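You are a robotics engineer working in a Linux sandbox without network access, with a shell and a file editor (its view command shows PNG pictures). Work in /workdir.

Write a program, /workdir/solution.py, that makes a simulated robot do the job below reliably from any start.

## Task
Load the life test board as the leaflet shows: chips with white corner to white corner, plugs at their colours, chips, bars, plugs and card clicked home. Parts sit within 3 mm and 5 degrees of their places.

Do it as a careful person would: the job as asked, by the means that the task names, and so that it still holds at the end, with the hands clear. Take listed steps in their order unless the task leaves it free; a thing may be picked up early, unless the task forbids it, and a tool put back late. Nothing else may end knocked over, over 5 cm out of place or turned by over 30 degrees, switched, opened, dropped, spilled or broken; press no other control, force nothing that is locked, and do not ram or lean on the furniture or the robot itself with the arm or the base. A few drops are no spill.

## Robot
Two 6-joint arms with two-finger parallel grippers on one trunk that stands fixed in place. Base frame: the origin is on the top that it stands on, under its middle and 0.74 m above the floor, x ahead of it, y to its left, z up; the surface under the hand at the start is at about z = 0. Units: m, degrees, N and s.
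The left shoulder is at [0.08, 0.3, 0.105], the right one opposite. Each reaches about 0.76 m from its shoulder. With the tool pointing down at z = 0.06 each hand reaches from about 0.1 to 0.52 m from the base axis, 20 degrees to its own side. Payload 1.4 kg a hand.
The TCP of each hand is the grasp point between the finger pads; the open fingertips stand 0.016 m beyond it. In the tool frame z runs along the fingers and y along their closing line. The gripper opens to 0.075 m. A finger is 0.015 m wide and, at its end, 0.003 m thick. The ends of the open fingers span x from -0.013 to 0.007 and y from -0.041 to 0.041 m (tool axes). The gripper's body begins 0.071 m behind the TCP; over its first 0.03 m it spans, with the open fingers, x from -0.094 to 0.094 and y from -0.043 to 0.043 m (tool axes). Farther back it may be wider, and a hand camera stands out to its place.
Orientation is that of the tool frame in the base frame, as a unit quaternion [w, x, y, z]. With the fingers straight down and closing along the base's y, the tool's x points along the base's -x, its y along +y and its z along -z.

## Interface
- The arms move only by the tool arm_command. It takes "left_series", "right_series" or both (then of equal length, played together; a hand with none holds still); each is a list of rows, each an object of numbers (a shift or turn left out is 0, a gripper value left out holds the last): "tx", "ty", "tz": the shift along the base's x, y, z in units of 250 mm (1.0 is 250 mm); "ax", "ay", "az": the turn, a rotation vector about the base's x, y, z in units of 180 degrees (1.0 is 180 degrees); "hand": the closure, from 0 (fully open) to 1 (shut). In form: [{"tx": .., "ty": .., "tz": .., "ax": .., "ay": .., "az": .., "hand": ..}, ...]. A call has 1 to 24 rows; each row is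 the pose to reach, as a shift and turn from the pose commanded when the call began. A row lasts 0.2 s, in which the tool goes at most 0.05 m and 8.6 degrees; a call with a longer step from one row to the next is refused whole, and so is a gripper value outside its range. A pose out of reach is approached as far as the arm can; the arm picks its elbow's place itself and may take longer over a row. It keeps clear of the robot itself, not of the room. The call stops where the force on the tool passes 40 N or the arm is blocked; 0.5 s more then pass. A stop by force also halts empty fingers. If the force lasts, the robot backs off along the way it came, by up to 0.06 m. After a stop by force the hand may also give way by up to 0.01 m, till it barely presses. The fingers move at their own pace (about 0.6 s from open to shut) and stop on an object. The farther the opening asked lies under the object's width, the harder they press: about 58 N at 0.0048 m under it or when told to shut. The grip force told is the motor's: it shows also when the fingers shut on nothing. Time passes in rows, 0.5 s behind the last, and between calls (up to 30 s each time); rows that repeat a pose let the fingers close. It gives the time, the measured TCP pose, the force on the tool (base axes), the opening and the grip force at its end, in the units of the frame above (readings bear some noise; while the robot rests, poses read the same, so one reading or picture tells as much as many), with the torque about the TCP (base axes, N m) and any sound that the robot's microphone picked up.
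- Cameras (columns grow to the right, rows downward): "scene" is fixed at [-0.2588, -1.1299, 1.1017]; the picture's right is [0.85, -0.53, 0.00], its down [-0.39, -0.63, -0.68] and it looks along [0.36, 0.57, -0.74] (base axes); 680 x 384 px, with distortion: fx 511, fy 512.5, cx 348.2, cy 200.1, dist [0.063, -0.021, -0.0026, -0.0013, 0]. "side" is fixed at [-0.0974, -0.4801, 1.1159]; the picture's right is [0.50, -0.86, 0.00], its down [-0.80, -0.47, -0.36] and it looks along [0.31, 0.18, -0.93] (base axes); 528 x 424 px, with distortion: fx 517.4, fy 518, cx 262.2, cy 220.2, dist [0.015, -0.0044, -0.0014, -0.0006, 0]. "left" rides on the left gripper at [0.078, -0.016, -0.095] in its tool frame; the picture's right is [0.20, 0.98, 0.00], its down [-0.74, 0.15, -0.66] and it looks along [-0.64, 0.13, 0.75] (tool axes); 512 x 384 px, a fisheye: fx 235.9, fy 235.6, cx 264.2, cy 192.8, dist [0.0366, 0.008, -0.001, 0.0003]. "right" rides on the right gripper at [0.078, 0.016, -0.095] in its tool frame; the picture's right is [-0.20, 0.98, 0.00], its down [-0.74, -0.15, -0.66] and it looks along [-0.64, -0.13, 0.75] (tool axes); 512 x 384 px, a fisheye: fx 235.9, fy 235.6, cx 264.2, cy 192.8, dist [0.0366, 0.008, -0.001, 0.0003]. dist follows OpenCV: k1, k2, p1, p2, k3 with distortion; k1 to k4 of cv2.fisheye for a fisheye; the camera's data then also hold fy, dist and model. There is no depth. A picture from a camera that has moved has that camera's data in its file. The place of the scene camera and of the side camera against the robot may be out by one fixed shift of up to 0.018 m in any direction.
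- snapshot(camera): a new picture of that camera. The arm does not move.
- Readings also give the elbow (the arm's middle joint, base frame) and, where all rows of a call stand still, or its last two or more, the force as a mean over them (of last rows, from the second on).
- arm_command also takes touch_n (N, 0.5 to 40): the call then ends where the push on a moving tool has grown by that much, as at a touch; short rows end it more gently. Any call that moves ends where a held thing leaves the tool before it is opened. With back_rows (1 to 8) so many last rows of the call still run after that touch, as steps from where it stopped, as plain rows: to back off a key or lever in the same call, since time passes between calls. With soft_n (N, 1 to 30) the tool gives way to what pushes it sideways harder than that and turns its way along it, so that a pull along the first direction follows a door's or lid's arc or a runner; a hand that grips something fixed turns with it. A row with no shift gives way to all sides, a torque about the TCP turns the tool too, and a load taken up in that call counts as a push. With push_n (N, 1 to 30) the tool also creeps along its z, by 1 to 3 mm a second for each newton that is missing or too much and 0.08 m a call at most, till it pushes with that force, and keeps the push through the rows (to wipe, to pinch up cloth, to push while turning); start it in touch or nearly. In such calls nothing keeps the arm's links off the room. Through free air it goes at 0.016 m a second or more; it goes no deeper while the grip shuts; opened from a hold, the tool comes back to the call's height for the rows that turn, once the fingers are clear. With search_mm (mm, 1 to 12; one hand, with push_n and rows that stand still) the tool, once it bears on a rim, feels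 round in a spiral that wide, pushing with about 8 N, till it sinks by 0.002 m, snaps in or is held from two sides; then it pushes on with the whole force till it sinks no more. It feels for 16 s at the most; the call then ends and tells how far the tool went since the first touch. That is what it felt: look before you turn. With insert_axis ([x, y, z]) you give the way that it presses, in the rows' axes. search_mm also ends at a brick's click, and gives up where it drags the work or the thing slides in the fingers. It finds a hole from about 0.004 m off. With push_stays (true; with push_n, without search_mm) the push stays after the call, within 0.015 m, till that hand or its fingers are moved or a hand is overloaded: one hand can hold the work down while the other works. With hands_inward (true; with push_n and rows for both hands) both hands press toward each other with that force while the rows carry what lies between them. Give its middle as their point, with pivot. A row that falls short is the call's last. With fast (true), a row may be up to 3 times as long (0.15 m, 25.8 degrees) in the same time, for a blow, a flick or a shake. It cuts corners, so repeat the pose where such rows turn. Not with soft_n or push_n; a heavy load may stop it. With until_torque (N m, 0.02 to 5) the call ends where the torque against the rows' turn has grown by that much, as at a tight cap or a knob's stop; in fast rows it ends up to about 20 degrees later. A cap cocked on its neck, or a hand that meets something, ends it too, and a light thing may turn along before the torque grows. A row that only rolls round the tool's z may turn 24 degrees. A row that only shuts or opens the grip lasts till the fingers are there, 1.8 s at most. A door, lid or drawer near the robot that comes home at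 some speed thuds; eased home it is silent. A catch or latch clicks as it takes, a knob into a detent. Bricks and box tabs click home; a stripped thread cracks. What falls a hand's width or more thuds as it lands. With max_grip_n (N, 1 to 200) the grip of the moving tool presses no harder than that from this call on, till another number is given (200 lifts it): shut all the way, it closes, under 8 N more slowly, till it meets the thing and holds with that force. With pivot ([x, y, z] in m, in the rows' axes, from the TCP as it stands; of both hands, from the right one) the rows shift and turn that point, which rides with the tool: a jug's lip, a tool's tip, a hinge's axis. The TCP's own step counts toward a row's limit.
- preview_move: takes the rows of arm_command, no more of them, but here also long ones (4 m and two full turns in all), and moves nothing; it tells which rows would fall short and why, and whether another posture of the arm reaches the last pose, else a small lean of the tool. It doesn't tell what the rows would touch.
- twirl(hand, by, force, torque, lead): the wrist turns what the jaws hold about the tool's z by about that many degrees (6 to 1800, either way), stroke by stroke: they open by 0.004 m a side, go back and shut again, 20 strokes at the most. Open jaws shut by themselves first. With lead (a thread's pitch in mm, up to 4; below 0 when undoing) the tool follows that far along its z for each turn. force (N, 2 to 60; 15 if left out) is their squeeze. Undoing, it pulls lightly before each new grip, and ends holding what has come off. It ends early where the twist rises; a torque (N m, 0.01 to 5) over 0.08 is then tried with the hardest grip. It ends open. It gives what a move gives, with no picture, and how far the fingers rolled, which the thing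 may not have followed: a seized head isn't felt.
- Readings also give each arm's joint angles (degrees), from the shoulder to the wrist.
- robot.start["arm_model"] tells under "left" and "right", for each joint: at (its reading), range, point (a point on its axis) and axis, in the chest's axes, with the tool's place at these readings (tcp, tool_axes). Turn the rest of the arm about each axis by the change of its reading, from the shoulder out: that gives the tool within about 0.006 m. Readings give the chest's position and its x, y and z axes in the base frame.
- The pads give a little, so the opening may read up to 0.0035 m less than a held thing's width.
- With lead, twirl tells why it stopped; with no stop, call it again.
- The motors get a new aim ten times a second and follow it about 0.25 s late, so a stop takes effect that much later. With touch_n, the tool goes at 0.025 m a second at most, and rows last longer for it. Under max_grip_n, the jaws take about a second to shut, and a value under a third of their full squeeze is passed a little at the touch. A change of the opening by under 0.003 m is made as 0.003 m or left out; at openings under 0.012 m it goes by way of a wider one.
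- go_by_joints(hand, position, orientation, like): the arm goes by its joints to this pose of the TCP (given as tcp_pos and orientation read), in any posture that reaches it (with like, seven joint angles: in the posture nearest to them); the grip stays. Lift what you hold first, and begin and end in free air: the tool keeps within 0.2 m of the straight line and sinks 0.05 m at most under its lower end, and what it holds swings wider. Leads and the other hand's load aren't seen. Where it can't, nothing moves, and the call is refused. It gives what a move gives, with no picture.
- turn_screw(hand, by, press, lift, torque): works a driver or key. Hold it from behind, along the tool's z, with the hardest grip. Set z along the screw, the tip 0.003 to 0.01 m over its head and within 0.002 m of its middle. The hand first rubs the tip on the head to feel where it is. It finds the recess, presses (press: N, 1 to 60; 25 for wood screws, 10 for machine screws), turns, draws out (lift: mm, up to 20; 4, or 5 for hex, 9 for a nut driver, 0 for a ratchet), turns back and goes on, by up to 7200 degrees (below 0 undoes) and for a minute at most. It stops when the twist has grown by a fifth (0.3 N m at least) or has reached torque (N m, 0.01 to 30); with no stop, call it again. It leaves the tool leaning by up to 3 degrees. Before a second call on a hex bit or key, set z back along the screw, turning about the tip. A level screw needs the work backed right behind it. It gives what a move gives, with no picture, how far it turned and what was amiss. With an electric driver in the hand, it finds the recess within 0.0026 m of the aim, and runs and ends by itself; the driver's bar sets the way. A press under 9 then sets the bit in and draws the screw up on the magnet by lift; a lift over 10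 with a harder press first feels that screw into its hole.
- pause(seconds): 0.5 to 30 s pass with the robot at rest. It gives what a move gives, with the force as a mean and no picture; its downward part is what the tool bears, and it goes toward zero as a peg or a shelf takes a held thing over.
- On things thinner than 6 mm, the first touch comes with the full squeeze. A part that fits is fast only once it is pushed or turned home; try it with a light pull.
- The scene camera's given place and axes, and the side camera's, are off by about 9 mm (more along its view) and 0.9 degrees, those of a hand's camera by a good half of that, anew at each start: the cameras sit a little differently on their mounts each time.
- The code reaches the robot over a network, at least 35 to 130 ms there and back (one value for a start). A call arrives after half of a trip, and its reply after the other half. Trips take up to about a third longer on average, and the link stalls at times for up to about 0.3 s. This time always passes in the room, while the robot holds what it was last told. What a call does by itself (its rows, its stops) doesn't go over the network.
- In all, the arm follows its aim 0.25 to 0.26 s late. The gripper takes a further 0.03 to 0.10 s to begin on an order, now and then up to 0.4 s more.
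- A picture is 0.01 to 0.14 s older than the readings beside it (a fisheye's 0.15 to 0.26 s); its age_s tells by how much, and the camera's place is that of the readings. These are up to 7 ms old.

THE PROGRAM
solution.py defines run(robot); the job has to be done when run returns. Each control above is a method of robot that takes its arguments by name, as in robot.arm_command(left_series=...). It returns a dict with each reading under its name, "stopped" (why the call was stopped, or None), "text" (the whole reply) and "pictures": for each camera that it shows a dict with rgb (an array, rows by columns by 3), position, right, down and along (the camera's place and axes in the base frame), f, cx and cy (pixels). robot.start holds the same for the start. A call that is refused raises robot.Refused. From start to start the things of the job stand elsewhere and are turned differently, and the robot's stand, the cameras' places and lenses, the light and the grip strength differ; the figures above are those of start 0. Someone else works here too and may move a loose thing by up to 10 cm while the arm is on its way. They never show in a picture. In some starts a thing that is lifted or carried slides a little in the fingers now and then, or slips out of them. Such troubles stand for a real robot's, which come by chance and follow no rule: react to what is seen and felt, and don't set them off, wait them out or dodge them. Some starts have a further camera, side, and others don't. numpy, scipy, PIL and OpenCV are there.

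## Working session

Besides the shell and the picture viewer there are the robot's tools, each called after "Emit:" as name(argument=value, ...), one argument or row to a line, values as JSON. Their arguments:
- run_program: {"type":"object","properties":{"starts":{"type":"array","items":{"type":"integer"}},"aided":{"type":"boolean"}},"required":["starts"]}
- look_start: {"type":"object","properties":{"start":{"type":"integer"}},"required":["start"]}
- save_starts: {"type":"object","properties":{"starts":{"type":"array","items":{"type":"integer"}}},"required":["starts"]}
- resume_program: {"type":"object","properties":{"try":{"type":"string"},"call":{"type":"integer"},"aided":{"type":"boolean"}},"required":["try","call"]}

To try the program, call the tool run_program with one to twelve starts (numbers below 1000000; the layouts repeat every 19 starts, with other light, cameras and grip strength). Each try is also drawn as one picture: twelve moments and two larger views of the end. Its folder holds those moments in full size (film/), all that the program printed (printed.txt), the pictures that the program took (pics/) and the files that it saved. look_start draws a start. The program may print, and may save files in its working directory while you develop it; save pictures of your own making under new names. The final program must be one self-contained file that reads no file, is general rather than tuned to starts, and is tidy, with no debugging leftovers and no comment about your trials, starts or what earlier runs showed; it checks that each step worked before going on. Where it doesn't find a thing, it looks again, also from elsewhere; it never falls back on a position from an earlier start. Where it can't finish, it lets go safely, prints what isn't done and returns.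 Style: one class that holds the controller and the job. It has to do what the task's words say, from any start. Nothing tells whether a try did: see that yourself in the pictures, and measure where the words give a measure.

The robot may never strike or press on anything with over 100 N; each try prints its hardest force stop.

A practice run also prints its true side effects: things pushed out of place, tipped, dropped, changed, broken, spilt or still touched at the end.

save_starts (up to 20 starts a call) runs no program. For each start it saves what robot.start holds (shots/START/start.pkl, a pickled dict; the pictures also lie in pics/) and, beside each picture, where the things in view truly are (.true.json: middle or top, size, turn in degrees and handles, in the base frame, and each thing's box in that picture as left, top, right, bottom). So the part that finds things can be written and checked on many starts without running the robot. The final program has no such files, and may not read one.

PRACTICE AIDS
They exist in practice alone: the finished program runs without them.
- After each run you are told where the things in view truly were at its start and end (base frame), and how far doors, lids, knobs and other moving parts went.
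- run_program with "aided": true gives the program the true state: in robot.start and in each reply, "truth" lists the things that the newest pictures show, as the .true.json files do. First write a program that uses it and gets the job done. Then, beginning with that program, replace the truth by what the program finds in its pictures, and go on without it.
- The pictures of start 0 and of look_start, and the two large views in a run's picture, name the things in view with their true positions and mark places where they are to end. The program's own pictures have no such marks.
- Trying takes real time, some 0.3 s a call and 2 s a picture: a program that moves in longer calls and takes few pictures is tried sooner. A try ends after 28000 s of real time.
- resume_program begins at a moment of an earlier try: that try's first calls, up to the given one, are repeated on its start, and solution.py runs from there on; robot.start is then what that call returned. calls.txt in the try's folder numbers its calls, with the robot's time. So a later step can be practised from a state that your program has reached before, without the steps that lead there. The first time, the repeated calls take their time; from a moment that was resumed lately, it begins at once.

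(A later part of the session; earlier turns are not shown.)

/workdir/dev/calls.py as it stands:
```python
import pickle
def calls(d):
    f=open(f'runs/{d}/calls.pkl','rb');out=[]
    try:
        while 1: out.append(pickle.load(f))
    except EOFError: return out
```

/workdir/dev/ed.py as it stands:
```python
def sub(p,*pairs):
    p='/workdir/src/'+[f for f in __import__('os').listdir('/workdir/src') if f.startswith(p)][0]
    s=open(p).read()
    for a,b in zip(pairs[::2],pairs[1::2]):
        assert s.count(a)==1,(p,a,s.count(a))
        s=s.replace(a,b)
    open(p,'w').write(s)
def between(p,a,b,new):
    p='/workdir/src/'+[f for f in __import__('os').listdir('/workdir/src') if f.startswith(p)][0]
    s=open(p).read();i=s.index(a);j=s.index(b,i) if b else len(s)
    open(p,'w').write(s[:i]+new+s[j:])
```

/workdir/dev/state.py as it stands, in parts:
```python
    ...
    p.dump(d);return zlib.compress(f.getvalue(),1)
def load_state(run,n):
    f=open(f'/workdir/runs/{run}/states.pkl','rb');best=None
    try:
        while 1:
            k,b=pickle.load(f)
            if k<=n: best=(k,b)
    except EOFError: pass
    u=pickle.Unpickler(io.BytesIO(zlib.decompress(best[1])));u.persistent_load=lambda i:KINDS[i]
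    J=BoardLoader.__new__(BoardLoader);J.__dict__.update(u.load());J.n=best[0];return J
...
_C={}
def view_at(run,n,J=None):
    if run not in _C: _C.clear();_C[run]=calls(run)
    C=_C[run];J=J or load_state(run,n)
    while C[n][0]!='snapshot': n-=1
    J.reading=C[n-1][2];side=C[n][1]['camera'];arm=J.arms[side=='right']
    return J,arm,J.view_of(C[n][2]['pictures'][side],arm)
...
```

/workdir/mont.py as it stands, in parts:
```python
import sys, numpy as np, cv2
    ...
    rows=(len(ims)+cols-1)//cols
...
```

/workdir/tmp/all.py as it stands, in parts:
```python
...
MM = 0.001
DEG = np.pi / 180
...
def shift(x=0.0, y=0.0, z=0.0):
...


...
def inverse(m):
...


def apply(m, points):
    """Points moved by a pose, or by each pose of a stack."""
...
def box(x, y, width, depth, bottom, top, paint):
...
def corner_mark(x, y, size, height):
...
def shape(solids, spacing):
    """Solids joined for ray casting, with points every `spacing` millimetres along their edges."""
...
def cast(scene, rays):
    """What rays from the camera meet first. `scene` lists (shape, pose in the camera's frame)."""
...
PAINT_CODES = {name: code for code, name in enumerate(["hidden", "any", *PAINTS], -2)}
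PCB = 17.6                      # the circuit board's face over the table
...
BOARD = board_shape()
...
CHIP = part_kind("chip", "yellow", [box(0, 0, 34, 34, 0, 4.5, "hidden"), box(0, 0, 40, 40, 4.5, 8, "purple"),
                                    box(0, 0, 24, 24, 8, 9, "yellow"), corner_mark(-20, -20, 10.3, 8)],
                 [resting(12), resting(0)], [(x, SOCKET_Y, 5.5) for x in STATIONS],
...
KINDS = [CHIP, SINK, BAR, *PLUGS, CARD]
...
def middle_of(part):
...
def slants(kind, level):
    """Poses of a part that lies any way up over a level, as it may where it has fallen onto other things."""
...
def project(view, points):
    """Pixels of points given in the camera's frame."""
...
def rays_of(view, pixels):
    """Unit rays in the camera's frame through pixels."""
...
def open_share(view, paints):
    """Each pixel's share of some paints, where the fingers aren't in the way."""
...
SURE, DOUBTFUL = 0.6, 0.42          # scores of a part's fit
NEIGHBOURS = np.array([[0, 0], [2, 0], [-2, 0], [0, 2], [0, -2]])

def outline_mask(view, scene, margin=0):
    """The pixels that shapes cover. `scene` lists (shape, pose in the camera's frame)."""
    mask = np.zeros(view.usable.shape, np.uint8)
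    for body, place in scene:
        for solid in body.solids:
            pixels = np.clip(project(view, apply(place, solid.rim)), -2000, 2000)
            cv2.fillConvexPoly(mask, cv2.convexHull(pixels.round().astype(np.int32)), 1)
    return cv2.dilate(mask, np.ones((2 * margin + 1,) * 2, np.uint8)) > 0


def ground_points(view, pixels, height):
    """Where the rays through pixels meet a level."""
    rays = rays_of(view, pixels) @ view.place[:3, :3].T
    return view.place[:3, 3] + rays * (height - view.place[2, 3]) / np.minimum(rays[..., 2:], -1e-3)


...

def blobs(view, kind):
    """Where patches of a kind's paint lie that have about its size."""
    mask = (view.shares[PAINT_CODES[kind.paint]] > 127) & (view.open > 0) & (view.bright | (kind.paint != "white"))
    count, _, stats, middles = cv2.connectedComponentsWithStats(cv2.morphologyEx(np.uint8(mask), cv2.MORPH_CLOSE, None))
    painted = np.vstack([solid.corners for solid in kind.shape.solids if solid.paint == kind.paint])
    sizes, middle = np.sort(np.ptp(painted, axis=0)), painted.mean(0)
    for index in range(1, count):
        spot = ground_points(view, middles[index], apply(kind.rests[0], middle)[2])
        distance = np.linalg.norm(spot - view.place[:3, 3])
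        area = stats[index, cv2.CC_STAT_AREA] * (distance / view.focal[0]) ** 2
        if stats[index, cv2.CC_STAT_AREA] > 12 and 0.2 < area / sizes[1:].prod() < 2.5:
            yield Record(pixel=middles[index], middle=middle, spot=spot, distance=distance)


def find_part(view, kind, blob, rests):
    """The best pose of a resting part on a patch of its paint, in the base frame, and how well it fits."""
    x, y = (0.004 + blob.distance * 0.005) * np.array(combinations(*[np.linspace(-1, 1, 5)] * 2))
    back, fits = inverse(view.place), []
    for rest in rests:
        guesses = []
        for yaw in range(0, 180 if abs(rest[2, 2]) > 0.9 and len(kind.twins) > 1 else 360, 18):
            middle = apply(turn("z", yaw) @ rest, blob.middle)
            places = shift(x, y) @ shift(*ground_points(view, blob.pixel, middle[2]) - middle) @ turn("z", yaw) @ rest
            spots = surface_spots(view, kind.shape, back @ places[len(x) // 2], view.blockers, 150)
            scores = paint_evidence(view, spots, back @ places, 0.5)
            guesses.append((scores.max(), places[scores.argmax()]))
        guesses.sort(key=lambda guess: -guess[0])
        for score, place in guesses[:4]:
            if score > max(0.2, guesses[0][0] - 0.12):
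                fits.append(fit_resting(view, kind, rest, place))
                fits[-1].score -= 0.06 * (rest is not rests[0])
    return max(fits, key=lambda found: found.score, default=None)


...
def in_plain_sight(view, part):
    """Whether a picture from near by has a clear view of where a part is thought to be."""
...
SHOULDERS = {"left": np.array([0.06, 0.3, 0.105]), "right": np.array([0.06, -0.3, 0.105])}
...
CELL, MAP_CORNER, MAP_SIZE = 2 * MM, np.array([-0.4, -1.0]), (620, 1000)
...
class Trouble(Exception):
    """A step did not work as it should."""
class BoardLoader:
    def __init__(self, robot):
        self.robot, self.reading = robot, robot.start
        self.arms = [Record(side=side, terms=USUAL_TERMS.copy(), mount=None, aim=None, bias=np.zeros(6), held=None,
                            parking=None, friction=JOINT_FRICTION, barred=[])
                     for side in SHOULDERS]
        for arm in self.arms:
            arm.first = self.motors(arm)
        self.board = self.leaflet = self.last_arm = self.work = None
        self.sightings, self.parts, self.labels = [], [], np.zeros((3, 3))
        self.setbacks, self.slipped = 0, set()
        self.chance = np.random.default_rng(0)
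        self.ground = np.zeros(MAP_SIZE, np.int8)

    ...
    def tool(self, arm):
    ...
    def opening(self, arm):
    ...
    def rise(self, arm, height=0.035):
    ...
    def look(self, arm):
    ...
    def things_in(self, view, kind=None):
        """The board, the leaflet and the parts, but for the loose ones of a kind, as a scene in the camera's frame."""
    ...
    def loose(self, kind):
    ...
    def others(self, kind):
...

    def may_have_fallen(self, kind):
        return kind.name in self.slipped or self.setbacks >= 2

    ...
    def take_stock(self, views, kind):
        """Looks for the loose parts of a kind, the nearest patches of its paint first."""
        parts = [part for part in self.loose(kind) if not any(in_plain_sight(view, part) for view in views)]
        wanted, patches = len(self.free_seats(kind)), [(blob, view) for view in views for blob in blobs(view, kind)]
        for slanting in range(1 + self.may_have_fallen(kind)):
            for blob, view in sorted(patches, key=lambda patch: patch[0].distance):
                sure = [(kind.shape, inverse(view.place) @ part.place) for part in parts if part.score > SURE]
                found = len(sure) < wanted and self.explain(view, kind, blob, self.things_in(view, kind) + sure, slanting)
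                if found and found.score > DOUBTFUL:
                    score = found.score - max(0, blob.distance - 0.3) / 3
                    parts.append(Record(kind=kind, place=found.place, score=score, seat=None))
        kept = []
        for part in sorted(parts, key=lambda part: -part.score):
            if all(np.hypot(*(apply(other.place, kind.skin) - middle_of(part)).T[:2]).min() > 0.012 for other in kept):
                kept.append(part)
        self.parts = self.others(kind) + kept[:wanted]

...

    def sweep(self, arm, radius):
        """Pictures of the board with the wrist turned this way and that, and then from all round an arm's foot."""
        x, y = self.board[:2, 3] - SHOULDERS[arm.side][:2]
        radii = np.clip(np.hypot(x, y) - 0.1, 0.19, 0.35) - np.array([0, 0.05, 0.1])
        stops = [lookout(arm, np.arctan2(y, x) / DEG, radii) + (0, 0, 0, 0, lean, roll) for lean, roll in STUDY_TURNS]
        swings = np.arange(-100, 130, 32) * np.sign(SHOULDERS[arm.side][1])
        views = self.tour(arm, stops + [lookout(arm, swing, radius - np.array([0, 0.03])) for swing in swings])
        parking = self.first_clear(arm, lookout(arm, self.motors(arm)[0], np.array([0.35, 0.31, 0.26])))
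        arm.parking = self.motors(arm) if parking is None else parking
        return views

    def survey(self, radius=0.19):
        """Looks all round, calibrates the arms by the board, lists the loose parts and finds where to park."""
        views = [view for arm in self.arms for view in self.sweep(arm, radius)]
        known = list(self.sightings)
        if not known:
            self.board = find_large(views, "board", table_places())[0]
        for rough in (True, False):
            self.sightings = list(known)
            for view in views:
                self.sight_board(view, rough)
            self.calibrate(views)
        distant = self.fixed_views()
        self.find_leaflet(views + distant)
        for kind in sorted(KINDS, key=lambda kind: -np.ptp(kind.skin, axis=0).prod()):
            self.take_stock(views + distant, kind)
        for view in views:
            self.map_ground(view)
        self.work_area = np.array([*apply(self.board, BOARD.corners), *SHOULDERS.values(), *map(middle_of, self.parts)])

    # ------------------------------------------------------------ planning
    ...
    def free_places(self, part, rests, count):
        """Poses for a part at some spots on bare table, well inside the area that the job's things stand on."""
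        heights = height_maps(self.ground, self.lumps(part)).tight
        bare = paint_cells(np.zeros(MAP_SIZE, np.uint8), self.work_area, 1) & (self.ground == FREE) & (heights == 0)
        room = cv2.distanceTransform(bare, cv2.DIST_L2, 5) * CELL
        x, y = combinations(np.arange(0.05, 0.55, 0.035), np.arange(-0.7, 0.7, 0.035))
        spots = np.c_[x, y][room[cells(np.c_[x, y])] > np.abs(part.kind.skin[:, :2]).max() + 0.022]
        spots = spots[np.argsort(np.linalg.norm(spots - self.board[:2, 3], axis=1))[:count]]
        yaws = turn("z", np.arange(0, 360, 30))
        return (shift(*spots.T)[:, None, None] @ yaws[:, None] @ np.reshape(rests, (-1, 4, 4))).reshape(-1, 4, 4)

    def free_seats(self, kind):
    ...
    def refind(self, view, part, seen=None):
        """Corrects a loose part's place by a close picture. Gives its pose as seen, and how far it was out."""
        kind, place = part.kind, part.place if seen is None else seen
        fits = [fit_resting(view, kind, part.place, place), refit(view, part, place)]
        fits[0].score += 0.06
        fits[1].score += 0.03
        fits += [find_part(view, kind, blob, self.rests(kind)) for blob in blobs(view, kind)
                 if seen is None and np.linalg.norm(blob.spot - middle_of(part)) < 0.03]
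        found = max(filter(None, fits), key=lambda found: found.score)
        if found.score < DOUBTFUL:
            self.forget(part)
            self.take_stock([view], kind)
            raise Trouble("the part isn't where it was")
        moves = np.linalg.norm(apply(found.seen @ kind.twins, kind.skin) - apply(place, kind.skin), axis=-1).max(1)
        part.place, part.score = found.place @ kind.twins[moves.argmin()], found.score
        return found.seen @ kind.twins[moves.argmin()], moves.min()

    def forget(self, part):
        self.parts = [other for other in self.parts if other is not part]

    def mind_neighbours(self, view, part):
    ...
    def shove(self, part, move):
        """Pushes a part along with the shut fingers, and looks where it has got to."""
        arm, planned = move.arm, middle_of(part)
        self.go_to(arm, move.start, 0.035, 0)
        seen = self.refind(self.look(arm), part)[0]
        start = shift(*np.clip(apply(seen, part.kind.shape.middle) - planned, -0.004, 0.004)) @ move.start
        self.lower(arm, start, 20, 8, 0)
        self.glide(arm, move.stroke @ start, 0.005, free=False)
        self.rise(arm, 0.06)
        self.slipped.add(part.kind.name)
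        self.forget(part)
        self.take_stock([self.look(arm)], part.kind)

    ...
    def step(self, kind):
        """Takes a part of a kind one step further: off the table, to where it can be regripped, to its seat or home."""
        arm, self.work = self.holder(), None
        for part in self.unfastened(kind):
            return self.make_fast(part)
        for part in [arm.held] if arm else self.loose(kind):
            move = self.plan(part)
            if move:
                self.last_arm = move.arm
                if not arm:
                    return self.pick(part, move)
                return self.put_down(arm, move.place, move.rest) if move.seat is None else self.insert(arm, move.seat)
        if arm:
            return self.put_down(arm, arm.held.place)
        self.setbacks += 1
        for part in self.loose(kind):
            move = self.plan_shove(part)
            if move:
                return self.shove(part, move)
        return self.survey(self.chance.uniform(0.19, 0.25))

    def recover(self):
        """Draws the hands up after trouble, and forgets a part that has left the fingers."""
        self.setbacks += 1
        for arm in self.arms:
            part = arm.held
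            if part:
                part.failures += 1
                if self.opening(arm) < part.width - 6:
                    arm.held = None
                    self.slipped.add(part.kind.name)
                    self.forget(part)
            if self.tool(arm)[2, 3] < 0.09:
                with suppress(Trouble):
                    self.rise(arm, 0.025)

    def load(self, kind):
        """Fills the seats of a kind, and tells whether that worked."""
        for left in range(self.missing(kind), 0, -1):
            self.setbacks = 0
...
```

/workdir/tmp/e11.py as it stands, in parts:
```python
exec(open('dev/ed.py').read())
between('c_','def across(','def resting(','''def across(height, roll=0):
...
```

View /workdir/tmp/o.png

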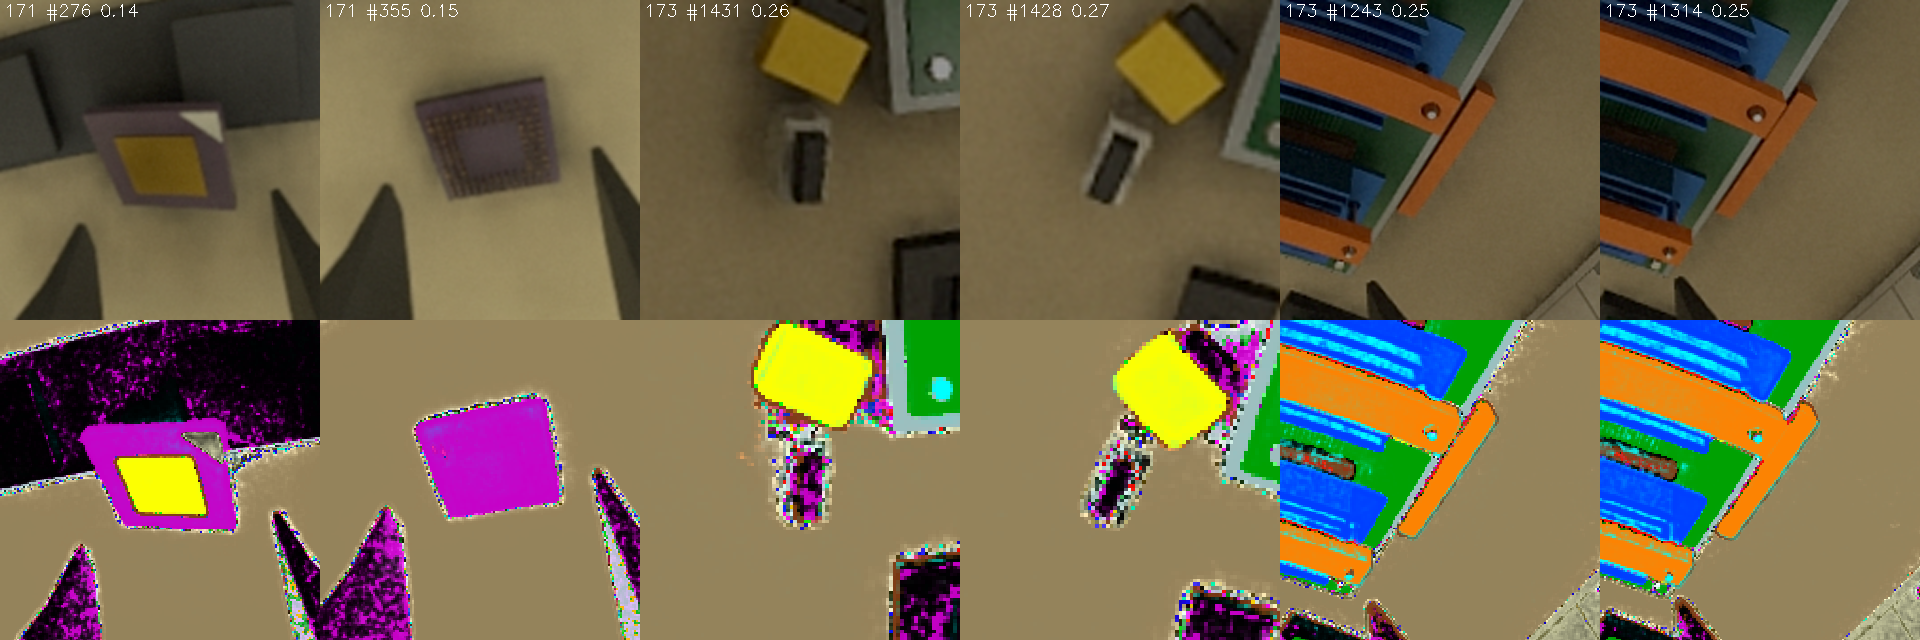

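```bash
cd /workdir && python - <<'E'
exec(open('dev/ed.py').read())
sub('c_','''box(0, 0, 24, 24, 8, 9, "yellow"), corner_mark(-20, -20, 10.3, 8)],''','''box(0, 0, 24, 24, 8, 9, "yellow"), corner_mark(-20, -20, 10.3, 8),
                                    box(0, 0, 32, 32, -0.05, 0, "purple")],''')
between('e_','def outline_mask','def ground_points','''def outline_mask(view, scene, margin, paints=PAINT_CODES):
    """The pixels that the solids of some paints cover. `scene` lists (shape, pose in the camera's frame)."""
    mask = np.zeros(view.usable.shape, np.uint8)
    for body, place in scene:
        for solid in body.solids:
            if solid.paint in paints:
                pixels = np.clip(project(view, apply(place, solid.rim)), -2000, 2000)
                cv2.fillConvexPoly(mask, cv2.convexHull(pixels.round().astype(np.int32)), 1)
    return cv2.dilate(mask, np.ones((2 * margin + 1,) * 2, np.uint8)) > 0


''')
between('e_','def blobs','def find_part','''def blobs(view, kind, paints, where):
    """The patches of some of a kind's paints that have about their size, among the pixels `where` to look."""
    mask = cv2.morphologyEx(np.uint8((open_share(view, paints) > 0.5) & where), cv2.MORPH_CLOSE, None)
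    count, _, stats, middles = cv2.connectedComponentsWithStats(mask)
    painted = np.vstack([solid.corners for solid in kind.shape.solids if solid.paint in paints])
    sizes, middle = np.sort(np.ptp(painted, axis=0)), (painted.min(0) + painted.max(0)) / 2
    for index in range(1, count):
        spot = ground_points(view, middles[index], apply(kind.rests[0], middle)[2])
        distance = np.linalg.norm(spot - view.place[:3, 3])
        area = stats[index, cv2.CC_STAT_AREA] * (distance / view.focal[0]) ** 2
        if stats[index, cv2.CC_STAT_AREA] > 12 and 0.2 < area / sizes[1:].prod() < 2.5:
            yield Record(view=view, pixel=middles[index], middle=middle, spot=spot, distance=distance)


def is_bare(blob, scene):
    """Whether a patch lies beside all the things of a scene, or well in front of them."""
    return cast(scene, rays_of(blob.view, blob.pixel + NEIGHBOURS)).depth.min() > blob.distance + 0.015


''')
sub('e_','def find_part(view, kind, blob, rests):','def find_part(kind, blob, rests):','back, fits = inverse(view.place), []','view, back, fits = blob.view, inverse(blob.view.place), []')
between('n_','    def may_have_fallen','        kept = []','''    def leads(self, view, kind):
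        """Patches that may be loose parts of a kind, each with a rank and the ways that a part may rest there.

        Once one has fallen, it may lie on top of other things, or with its telltale paint down.
        """
        known, lit = self.things_in(view, kind), view.bright | (kind.paint != "white")
        rests = kind.rests + kind.falls * (kind.name in self.fallen)
        leads = [(0, blob, rests) for blob in blobs(view, kind, [kind.paint], lit) if is_bare(blob, known)]
        if kind.name in self.fallen and view.arm:
            paints = {solid.paint for solid in kind.shape.solids} - {"hidden", "any", "dark"}
            leads += [(1, blob, kind.falls) for blob in blobs(view, kind, paints, ~outline_mask(view, known, 3))]
            for blob in blobs(view, kind, [kind.paint], lit & ~outline_mask(view, known, 3, (kind.paint, "any", "paper"))):
                leads.append((2, blob, slants(kind, 0 if is_bare(blob, known) else PCB * MM)))
        return [(rank + blob.distance, blob, rests) for rank, blob, rests in leads if not rank or blob.distance < 0.36]

    def take_stock(self, views, kind):
        """Looks for the loose parts of a kind, at the likeliest and nearest patches first."""
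        parts = [part for part in self.loose(kind) if not any(in_plain_sight(view, part) for view in views)]
        wanted, leads = len(self.free_seats(kind)), [lead for view in views for lead in self.leads(view, kind)]
        for _, blob, rests in sorted(leads, key=lambda lead: lead[0]):
            sure = [(kind.shape, inverse(blob.view.place) @ part.place) for part in parts if part.score > SURE]
            found = len(sure) < wanted and is_bare(blob, sure) and find_part(kind, blob, rests)
            if found and found.score > DOUBTFUL:
                score = found.score - max(0, blob.distance - 0.3) / 3
                parts.append(Record(kind=kind, place=found.place, score=score, seat=None))
''')
sub('n_','''    def sweep(self, arm, radius):
        """Pictures of the board with the wrist turned this way and that, and then from all round an arm's foot."""
        x, y = self.board[:2, 3] - SHOULDERS[arm.side][:2]
        radii = np.clip(np.hypot(x, y) - 0.1, 0.19, 0.35) - np.array([0, 0.05, 0.1])
''','''    def sweep(self, arm, radius, spot):
        """Pictures of a spot, or else of the board, with the wrist turned this way and that; then all round an arm's foot."""
        x, y, _ = (self.board[:3, 3] if spot is None else spot) - SHOULDERS[arm.side]
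        reach = np.clip(np.hypot(x, y) - 0.1, 0.19, 0.35) if spot is None else np.clip(np.hypot(x, y) + 0.03, 0.19, 0.48)
        radii = reach - np.array([0, 0.05, 0.1])
''','''radius - np.array([0, 0.03]))''','''np.linspace(radius, 0.16, 3))''','''    def survey(self, radius=0.19):''','''    def survey(self, radius=0.19, spot=None):''','self.sweep(arm, radius)','self.sweep(arm, radius, spot)',
'''        self.work_area = np.array([*apply(self.board, BOARD.corners), *SHOULDERS.values(), *map(middle_of, self.parts)])
''','''        self.work_area += [*apply(self.board, BOARD.corners), *(middle_of(part) for part in self.parts if part.score > 0.5)]
''')
sub('m_','self.setbacks, self.slipped = 0, set()','self.setbacks, self.fallen, self.lost_at = 0, set(), None','self.ground = np.zeros(MAP_SIZE, np.int8)','self.ground, self.work_area = np.zeros(MAP_SIZE, np.int8), list(SHOULDERS.values())')
sub('o_','self.work_area, 1)','np.array(self.work_area), 1)')
sub('p_','''        fits += [find_part(view, kind, blob, self.rests(kind)) for blob in blobs(view, kind)
                 if seen is None and np.linalg.norm(blob.spot - middle_of(part)) < 0.03]
''','''        fits += [find_part(kind, blob, rests) for _, blob, rests in self.leads(view, kind)
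                 if seen is None and np.linalg.norm(blob.spot - middle_of(part)) < 0.04]
''','''        seen = self.refind(self.look(arm), part)[0]
        start = shift(*np.clip(apply(seen, part.kind.shape.middle) - planned, -0.004, 0.004)) @ move.start
''','''        miss = apply(self.refind(self.look(arm), part)[0], part.kind.shape.middle) - planned
        if np.linalg.norm(middle_of(part) - planned) > 0.008:
            raise Trouble("the part needs another shove")
        start = shift(*miss) @ move.start
''','''        self.slipped.add(part.kind.name)
        self.forget(part)
        self.take_stock''','''        self.fallen.add(part.kind.name)
        self.forget(part)
        self.take_stock''','''        self.parts = [other for other in self.parts if other is not part]
''','''        self.parts, self.lost_at = [other for other in self.parts if other is not part], middle_of(part)
''','''        return self.survey(self.chance.uniform(0.19, 0.25))
''','''        self.fallen.add(kind.name)
        return self.survey(self.chance.uniform(0.19, 0.19 + 0.03 * self.setbacks), self.lost_at)
''')
between('p_','    def recover','    def load','''    def recover(self):
        """Draws the hands up after trouble, and looks for a part that has left the fingers."""
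        self.setbacks += 1
        for arm in self.arms:
            part = arm.held
            if self.tool(arm)[2, 3] < 0.09:
                with suppress(Trouble):
                    self.rise(arm, 0.025)
            if part:
                part.failures += 1
                if self.opening(arm) < part.width - 6:
                    arm.held, part.place = None, self.tool(arm) @ inverse(part.grip)
                    self.fallen.add(part.kind.name)
                    self.forget(part)
                    with suppress(Trouble):
                        self.survey(spot=self.lost_at)

''')
E
grep -n "slipped" src/*.py; cat > tmp/z9.py <<'E'
"""z9.py run:n:kind... replays take_stock of the survey that ends at call n"""
exec(open('pre.py').read()); exec(open('dev/state.py').read())
NM={'chip':'ceramic chip','white plug':'white load plug','red plug':'red load plug','yellow plug':'yellow load plug'}
for a in sys.argv[1:]:
    run,n,ki=a.split(':');n=int(n);k=KINDS[int(ki)];C=_C.get(run) or calls(run);_C.clear();_C[run]=C;J=load_state(run,n);J.fallen={k.name}
    V=[view_at(run,i,J)[2] for i in range(n-70,n+1) if C[i][0]=='snapshot' and C[i][1]['camera'] in SHOULDERS]
    J.parts=J.others(k);t=time.time();J.take_stock(V,k)
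    T={(*np.round(np.array(t['centre'])*1000).astype(int).tolist(),t['tilt']) for c in C[n-70:n+1] if isinstance(c[2],dict) for t in c[2].get('truth') or [] if t['name']==NM.get(k.name,k.name)}
    print(a,np.bincount([int(l[0]) for v in V for l in J.leads(v,k)]),round(time.time()-t),[((middle_of(p)/MM).round().astype(int).tolist(),round(np.arccos(p.place[2,2])/DEG),round(p.score,2)) for p in J.loose(k)],[t for t in T if t[3] or t[2]<25])
E
python tmp/z9.py 038_start171:267:0 038_start186:267:0 038_start189:268:0 038_start173:268:0 038_start173:1436:3 038_start173:1330:2 038_start177:1312:6 038_start181:1708:4 038_start171:1300:1 038_start173:2276:6
```

```text
038_start171:267:0 [13 58  9] 9 [([237, -64, 16], 23, 0.68)] [(238, -64, 13, 22)]
038_start186:267:0 [ 3 35] 1 [([223, 399, 5], 180, 0.93)] []
038_start189:268:0 [ 2 61] 1 [([217, -150, 5], 180, 0.93)] []
038_start173:268:0 [ 6 69 12] 12 [([288, -213, 19], 2, 0.7)] [(289, -215, 23, 0)]
038_start173:1436:3 [59 41 18] 52 [([130, -516, 14], 180, 0.58)] [(131, -519, 14, 180)]
038_start173:1330:2 [0 4 7] 0 [([326, -396, 8], 90, 0.66)] [(327, -398, 8, 90)]
038_start177:1312:6 [62 26 27] 76 [] [(365, -215, 28, 180)]
038_start181:1708:4 [2 2 1] 3 [] [(445, -290, 14, 69)]
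038_start171:1300:1 [17 13 16] 1 [([401, -193, 13], 0, 0.9), ([98, 74, 13], 0, 0.9)] [(401, -196, 13, 0), (248, 27, 21, 160), (205, -13, 74, 2), (100, 72, 13, 0)]
038_start173:2276:6 [105  49  43] 3 [([317, -584, 5], 87, 0.6)] [(312, -574, 19, 87)]
```

```bash
cd /workdir && ls && wc -l src/* && cat mk.sh && cat dev/drop.py
```

```text
__pycache__
bak
dev
drops.py
kk.py
mk.sh
mont.py
old
pics
pre.py
res.py
runs
shots
solution.py
src
start0
sum.py
tmp
tr.sh
tro.sh
truth.py
    89 src/a_geom.py
    96 src/b_solid.py
   183 src/c_models.py
   221 src/d_vision.py
   150 src/e_search.py
    97 src/f_arm.py
   216 src/g_map.py
   162 src/m_control.py
   204 src/n_see.py
   106 src/o_plan.py
   334 src/p_job.py
     2 src/z_run.py
  1860 total
#!/bin/bash
# mk.sh [dev file] [extra line]: builds solution.py
cd /workdir; cat src/[a-y]_*.py > solution.py
if [ -n "$1" ]; then cat "$1" >> solution.py; echo "$2" >> solution.py; else cat src/z_*.py >> solution.py; fi
python -m py_compile solution.py
SKIP=['x'];DROPS={'chip':1,'heat sink':2,'clamp bar':1,'white plug':1,'yellow plug':1,'red plug':1,'pattern card':1};DONE=set();RNG=[]
_travel=BoardLoader.travel
def travel(J,arm,goal):
    p=arm.held
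    if not RNG: RNG.append(np.random.default_rng(int(abs(J.robot.start['left_tcp_pos'][0]*1e4+J.robot.start['left_tcp_pos'][2]*1e7))))
    if not p or DROPS[p.kind.name]<=0 or (p.kind.name,J.missing(p.kind)) in DONE: return _travel(J,arm,goal)
    DROPS[p.kind.name]-=1;DONE.add((p.kind.name,J.missing(p.kind)))
    def send(a,path,*r,**k):
        del J.send
        P=np.vstack([np.linspace(u,v,int(np.abs(u-v).max()/2)+2) for u,v in zip([a.aim,*path],path)]);i=int(len(P)*RNG[0].uniform(0,.8))
        J.send(a,list(P[:i+1][::-4][::-1]));J.set_fingers(a,p.width+4);say(f'#{J.robot.n} DROP',p.kind.name,where(J.tool(a)@inverse(p.grip)));J.set_fingers(a,0)
        raise Trouble('dropped')
    J.send=send
    try: _travel(J,arm,goal)
    finally: J.__dict__.pop('send',None)
_ds=dump_state
def dump_state(J):
    s=J.__dict__.pop('send',None);b=_ds(J)
    if s: J.send=s
    return b
BoardLoader.travel=travel
```

```bash
cd /workdir && cat src/p_job.py
```

```text
    # ------------------------------------------------------------ handling

    def refind(self, view, part, seen=None):
        """Corrects a loose part's place by a close picture. Gives its pose as seen, and how far it was out."""
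        kind, place = part.kind, part.place if seen is None else seen
        fits = [fit_resting(view, kind, part.place, place), refit(view, part, place)]
        fits[0].score += 0.06
        fits[1].score += 0.03
        fits += [find_part(kind, blob, rests) for _, blob, rests in self.leads(view, kind)
                 if seen is None and np.linalg.norm(blob.spot - middle_of(part)) < 0.04]
        found = max(filter(None, fits), key=lambda found: found.score)
        if found.score < DOUBTFUL:
            self.forget(part)
            self.take_stock([view], kind)
            raise Trouble("the part isn't where it was")
        moves = np.linalg.norm(apply(found.seen @ kind.twins, kind.skin) - apply(place, kind.skin), axis=-1).max(1)
        part.place, part.score = found.place @ kind.twins[moves.argmin()], found.score
        return found.seen @ kind.twins[moves.argmin()], moves.min()

    def forget(self, part):
        self.parts, self.lost_at = [other for other in self.parts if other is not part], middle_of(part)

    def mind_neighbours(self, view, part):
        """Corrects the places of the things round a part by a close picture."""
        for other in self.parts:
            if other.seat is None and 0 < np.linalg.norm(middle_of(other) - middle_of(part)) < 0.12:
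                found = refit(view, other, other.place)
                other.place = found.place if found.score > SURE else other.place
        self.map_ground(view, strays=True)

    def fit_held(self, view, others=()):
        """Measures how the part lies in the fingers. Once that has been gauged by touch, only a clear slide counts."""
        arm, part = view.arm, view.arm.held
        closing = np.abs(part.grip[:3, 1]) > 0.7
        sigma = spread(np.where(closing, 0.5, 2), np.where(closing, 1.5, 1))
        found = fit_part(view, part.kind, part.sight, sigma, others, prior=part.first_sight)
        if found.matched < 0.55:
            x, z, angle = combinations(*[np.linspace(-1, 1, 7)] * 3)
            places = inverse(part.grip @ shift(0.012 * x, 0, 0.012 * z) @ turn("y", 24 * angle) @ arm.mount)
            scores = paint_evidence(view, surface_spots(view, part.kind.shape, part.sight, view.blockers), places)
            fits = [fit_part(view, part.kind, place, 3 * sigma, others) for place in places[np.argsort(-scores)[:5]]]
            fits = [other for other in fits if other.evidence >= found.evidence]
            slid = max(fits, key=lambda other: other.matched * other.count, default=found)
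            if slid.matched * slid.count > 1.3 * found.matched * found.count:
                found, part.first_sight = slid, slid.place
        if max(found.matched, found.evidence) < 0.3:
            raise Trouble("the part doesn't lie in the fingers as it should")
        distance, angle = apart(part.sight, found.place)
        if not part.gauged or distance > 0.005 or angle > 7:
            part.sight, part.grip, part.gauged = found.place, inverse(arm.mount @ found.place), False

    def pick(self, part, move):
        arm, planned, seen = move.arm, part.place, part.place
        for _ in range(3):
            self.go_to(arm, seen @ move.start, 0.035, move.opening)
            view, aimed = self.look(arm), seen
            seen = self.refind(view, part)[0]
            self.mind_neighbours(view, part)
            cost = work_costs(arm, (part.place @ move.start)[None], move.opening - 4, self.maps(arm, part), 0)
            if apart(planned, part.place)[1] > 30 or np.isinf(cost):
                raise Trouble("the part needs another grip")
            if apart(aimed, seen)[0] < 0.015:
                break
        self.lower(arm, seen @ move.start, 26, 18)
        seen, moved = self.refind(self.look(arm), part, seen)
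        if moved > 0.008:
            raise Trouble("the part has moved")
        self.lower(arm, seen @ move.start, 11, 5)
        self.glide(arm, seen @ move.start, 0.005, free=False)
        arm.source = self.tool(arm)
        self.set_fingers(arm, 0)
        if not -5 < self.opening(arm) - move.width < 3:
            self.set_fingers(arm, move.opening)
            raise Trouble("the fingers didn't close on the part")
        arm.held, part.width, part.failures, part.gauged = part, move.width, 0, False
        part.grip = move.grip @ from_twist(to_twist(inverse(seen @ move.start) @ arm.source) * (1, 0, 1, 0, 1, 0))
        part.first_sight = part.sight = inverse(part.grip @ arm.mount)
        self.rise(arm)
        self.fit_held(self.look(arm))

    def release(self, arm, gap):
        part, arm.held = arm.held, None
        self.set_fingers(arm, part.width + gap)

    def put_down(self, arm, place, rest=None):
        """Sets the held part down and lets it go, to stay there or to tip over to a `rest`."""
        part = arm.held
        self.go_to(arm, place @ part.grip, 0.025)
        self.fit_held(self.look(arm))
        self.lower(arm, place @ part.grip, 14, 6)
        self.settle(arm, place @ part.grip)
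        part.place = place if rest is None else rest
        self.release(arm, PICK_GAP)
        self.rise(arm)
        self.setbacks += 0.3

    def shove(self, part, move):
        """Pushes a part along with the shut fingers, and looks where it has got to."""
        arm, planned = move.arm, middle_of(part)
        self.go_to(arm, move.start, 0.035, 0)
        miss = apply(self.refind(self.look(arm), part)[0], part.kind.shape.middle) - planned
        if np.linalg.norm(middle_of(part) - planned) > 0.008:
            raise Trouble("the part needs another shove")
        start = shift(*miss) @ move.start
        self.lower(arm, start, 20, 8, 0)
        self.glide(arm, move.stroke @ start, 0.005, free=False)
        self.rise(arm, 0.06)
        self.fallen.add(part.kind.name)
        self.forget(part)
        self.take_stock([self.look(arm)], part.kind)

    def see_board(self, arm):
        """A new picture, and the board's pose in its camera's frame."""
        view = self.look(arm)
        for rough in (False, True):
            board = self.sight_board(view, rough)
            if board is not None:
                if np.linalg.norm((board - self.board)[:3, 3]) > 0.003:
                    board = inverse(view.place) @ board
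                    self.calibrate([view])
                    return view, board
                return view, inverse(view.place) @ board
        raise Trouble("the board isn't seen")

    def over_seat(self, arm, seat):
        """Where a picture shows the seat, and the held part's pose in the seat's frame."""
        view, board = self.see_board(arm)
        self.fit_held(view, [(BOARD, board)] + self.loaded(board))
        return view.place @ board @ seat, inverse(arm.held.grip @ arm.mount @ board @ seat)

    def touch_down(self, arm, seat, aside):
        """Lines the held part up over its seat's mouth and sets it down lightly; then as `over_seat`."""
        kind = arm.held.kind
        goal = self.over_seat(arm, seat)[0] @ shift(z=kind.mouth) @ aside @ arm.held.grip
        self.lower(arm, goal, 5.5, 3)
        for _ in range(3):
            if np.hypot(*((self.tool(arm) - goal) @ inverse(arm.held.grip))[:2, 3]) > 0.9 * MM:
                self.lower(arm, goal, 3)
        self.glide(arm, shift(z=-kind.dip) @ goal, 0.002, free=False)
        return self.over_seat(arm, seat)

    def gauge(self, arm, seat):
        """Measures the held part's distance from the camera, which a picture tells poorly, by setting it on the rim."""
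        part = arm.held
        offset = self.touch_down(arm, seat, shift(0.0035, 0.0035))[1]
        camera = (offset @ part.grip @ arm.mount)[2, 3]
        scale = (camera - part.kind.mouth) / (camera - offset[2, 3])
        if abs(scale - 1) < 0.05 and 0.002 < np.abs(offset[:2, 3]).max() < 0.008 and apart(offset, np.eye(4))[1] < 2.5:
            part.grip, part.gauged = inverse(arm.mount @ pose(part.sight[:3, :3], part.sight[:3, 3] * scale)), True

    def enter(self, arm, seat):
        """Lets the held part into its guides, and gives the seat as seen.

        While the part lands on their rim, it is tried anew at the likeliest of the offsets that haven't been ruled out.
        """
        part, kind = arm.held, arm.held.kind
        mouth, part.gauged = shift(z=kind.mouth), False
        self.go_to(arm, self.board @ seat @ mouth @ part.grip, max(0.022, POST_TOP * MM + 0.01 - (seat @ mouth)[2, 3]))
        goal = self.over_seat(arm, seat)[0] @ mouth @ part.grip
        self.lower(arm, goal, max(15, (self.tool(arm) - goal)[2, 3] / MM - 8), 9)
        levers = np.array([1, 1, 0, 0, 0, np.abs(kind.skin[:, :2]).max()])
        offsets = np.stack(combinations(*[np.linspace(-3, 3, 25) * MM] * 2, 0, 0, 0, np.linspace(-2, 2, 9) * DEG), -1)
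        odds, lag = np.exp(-0.5 * ((offsets / spread(1, 0.8)) ** 2).sum(1)), np.zeros(6)
        for _ in range(16):
            if kind.posts or part.gauged:
                wanted = offsets[odds.argmax()]
                goal, offset = self.touch_down(arm, seat, from_twist(wanted + lag))
                if foot_height(kind, offset) < kind.mouth - 2 * MM if kind.posts else (
                        part.gauged and offset[2, 3] < kind.mouth - 1.4 * MM):
                    return goal
                odds *= 1 - 0.75 * np.exp(-0.5 * (((offsets - to_twist(offset)) * levers / (0.55 * MM)) ** 2).sum(1))
                lag[:2] = np.clip(lag[:2] + 0.35 * (wanted[:2] - offset[:2, 3]), -0.003, 0.003)
            else:
                self.gauge(arm, seat)
            self.rise(arm, 0.009)
        part.failures += 1
        raise Trouble("the part doesn't enter its seat")

    def press(self, arm, part, point):
        """Pushes down through a point, harder and harder till the part is heard to click or the tool slides off."""
        tool = self.tool(arm)
        with suppress(Trouble):
            for force in (10, 18, 25, 31, 36):
                if not part.fast and apart(tool, self.tool(arm))[0] < 0.012:
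                    self.push(arm, tool, point, force)
        self.push(arm, tool, point, 0)

    def insert(self, arm, seat):
        part, kind = arm.held, arm.held.kind
        self.work, part.fast = part, False
        goal = self.enter(arm, seat)
        if not kind.entry:
            self.glide(arm, goal @ shift(z=-0.002) @ part.grip, 0.004, free=False)
            if kind.catch:
                self.press(arm, part, self.over_seat(arm, seat)[0][:3, 3])
            if not part.fast and (kind is CARD or kind.posts and foot_height(kind, self.over_seat(arm, seat)[1]) > 4 * MM):
                self.rise(arm, kind.mouth + 0.01)
                raise Trouble("the part jams in its guides")
        part.seat, part.place, part.failures = seat, self.board @ seat, 0
        self.release(arm, RELEASE_GAP)
        self.rise(arm)

    def check_seated(self, arm, part):
        """Where a new picture shows a part's seat. A part that doesn't sit there, or never clicks, is loose again."""
        kind, (view, board) = part.kind, self.see_board(arm)
        others = [(BOARD, board)] + [(other.kind.shape, board @ other.seat) for other in self.parts
                                     if other.seat is not None and other is not part]
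        expected = board @ part.seat @ shift(z=kind.catch)
        found = fit(view, kind.shape, expected, spread((1.5, 1.5, 2), 3), others)
        offset = inverse(expected) @ found.place
        askew = foot_height(kind, offset) > 0.005 or apart(expected, found.place)[1] > (12 if is_plug(kind) else 3.5)
        if found.matched < 0.45 or askew or part.failures > 2:
            part.place, part.seat = levelled(kind, part.place @ shift(z=kind.mouth), part.place @ offset), None
            raise Trouble("the part doesn't sit in its seat")
        return view.place @ board @ part.seat

    def plan_press(self, top):
        """The arm and the tool's pose against a part's top to press it with. The motors' aim lies far below then."""
        tips = press_poses()
        costs = self.prices([self.maps(arm) for arm in self.arms], shift(z=0.003) @ top @ tips, 4)
        costs += [apart(self.tool(arm), top @ tips)[1] / 200 + (arm is not self.last_arm) for arm in self.arms]
        choices = []
        for side, index in zip(*np.unravel_index(np.argsort(costs, None)[:200], costs.shape)):
            arm, tip = self.arms[side], tips[index]
            choices.append((costs[side, index] + bearing_down(arm, top @ tip, top[:3, 3], 18)[1], arm, tip))
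        cost, arm, tip = min(choices, key=lambda choice: choice[0])
        if np.isinf(cost):
            raise Trouble("no way to press the part")
        return arm, tip

    def make_fast(self, part):
        """Checks a part that has been let go in its seat and, if it is to click, presses it with the shut fingers."""
        if not part.kind.catch:
            self.check_seated(self.last_arm, part)
            part.fast = True
            return
        top, self.work = shift(z=part.kind.skin[:, 2].max() + part.kind.catch), part
        arm, tip = self.plan_press(part.place @ top)
        self.go_to(arm, part.place @ top @ tip, 0.035, 0)
        goal = self.check_seated(arm, part) @ top
        self.lower(arm, goal @ tip, 18, 8, 4)
        self.glide(arm, goal @ tip, 0.003, free=False)
        self.press(arm, part, goal[:3, 3])
        self.rise(arm)
        if not part.fast:
            part.failures += 1
            raise Trouble("the part doesn't click")

    # ------------------------------------------------------------ the job

    def holder(self):
        return next((arm for arm in self.arms if arm.held), None)

    def missing(self, kind):
        """How many seats of a kind lack a part that sits fast."""
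        return len(self.free_seats(kind)) + len(self.unfastened(kind))

    def unfastened(self, kind):
        return [part for part in self.parts if part.kind is kind and part.seat is not None and not part.fast]

    def step(self, kind):
        """Takes a part of a kind one step further: off the table, to where it can be regripped, to its seat or home."""
        arm, self.work = self.holder(), None
        for part in self.unfastened(kind):
            return self.make_fast(part)
        for part in [arm.held] if arm else self.loose(kind):
            move = self.plan(part)
            if move:
                self.last_arm = move.arm
                if not arm:
                    return self.pick(part, move)
                return self.put_down(arm, move.place, move.rest) if move.seat is None else self.insert(arm, move.seat)
        if arm:
            return self.put_down(arm, arm.held.place)
        self.setbacks += 1
        for part in self.loose(kind):
            move = self.plan_shove(part)
            if move:
                return self.shove(part, move)
        self.fallen.add(kind.name)
        return self.survey(self.chance.uniform(0.19, 0.19 + 0.03 * self.setbacks), self.lost_at)

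    def recover(self):
        """Draws the hands up after trouble, and looks for a part that has left the fingers."""
        self.setbacks += 1
        for arm in self.arms:
            part = arm.held
            if self.tool(arm)[2, 3] < 0.09:
                with suppress(Trouble):
                    self.rise(arm, 0.025)
            if part:
                part.failures += 1
                if self.opening(arm) < part.width - 6:
                    arm.held, part.place = None, self.tool(arm) @ inverse(part.grip)
                    self.fallen.add(part.kind.name)
                    self.forget(part)
                    with suppress(Trouble):
                        self.survey(spot=self.lost_at)

    def load(self, kind):
        """Fills the seats of a kind, and tells whether that worked."""
        for left in range(self.missing(kind), 0, -1):
            self.setbacks = 0
            for _ in range(30):
                if self.missing(kind) < left or self.setbacks > 8:
                    break
                try:
                    self.step(kind)
                except (Trouble, self.robot.Refused):
                    self.recover()
            if self.missing(kind) >= left:
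                return False
        return True

    def withdraw(self):
        """Lets go of whatever is held where it is safe, and takes the hands away."""
        for arm in self.arms:
            if arm.held:
                with suppress(Trouble):
                    self.put_down(arm, arm.held.place)
        for arm in self.arms:
            with suppress(Trouble):
                self.park(arm)

    def do_job(self):
        self.first_look()
        self.survey()
        all(self.load(kind) for kind in KINDS)
        self.withdraw()
        for kind in KINDS:
            if self.missing(kind):
                print(f"Not done: {self.missing(kind)} x {kind.name}")
```

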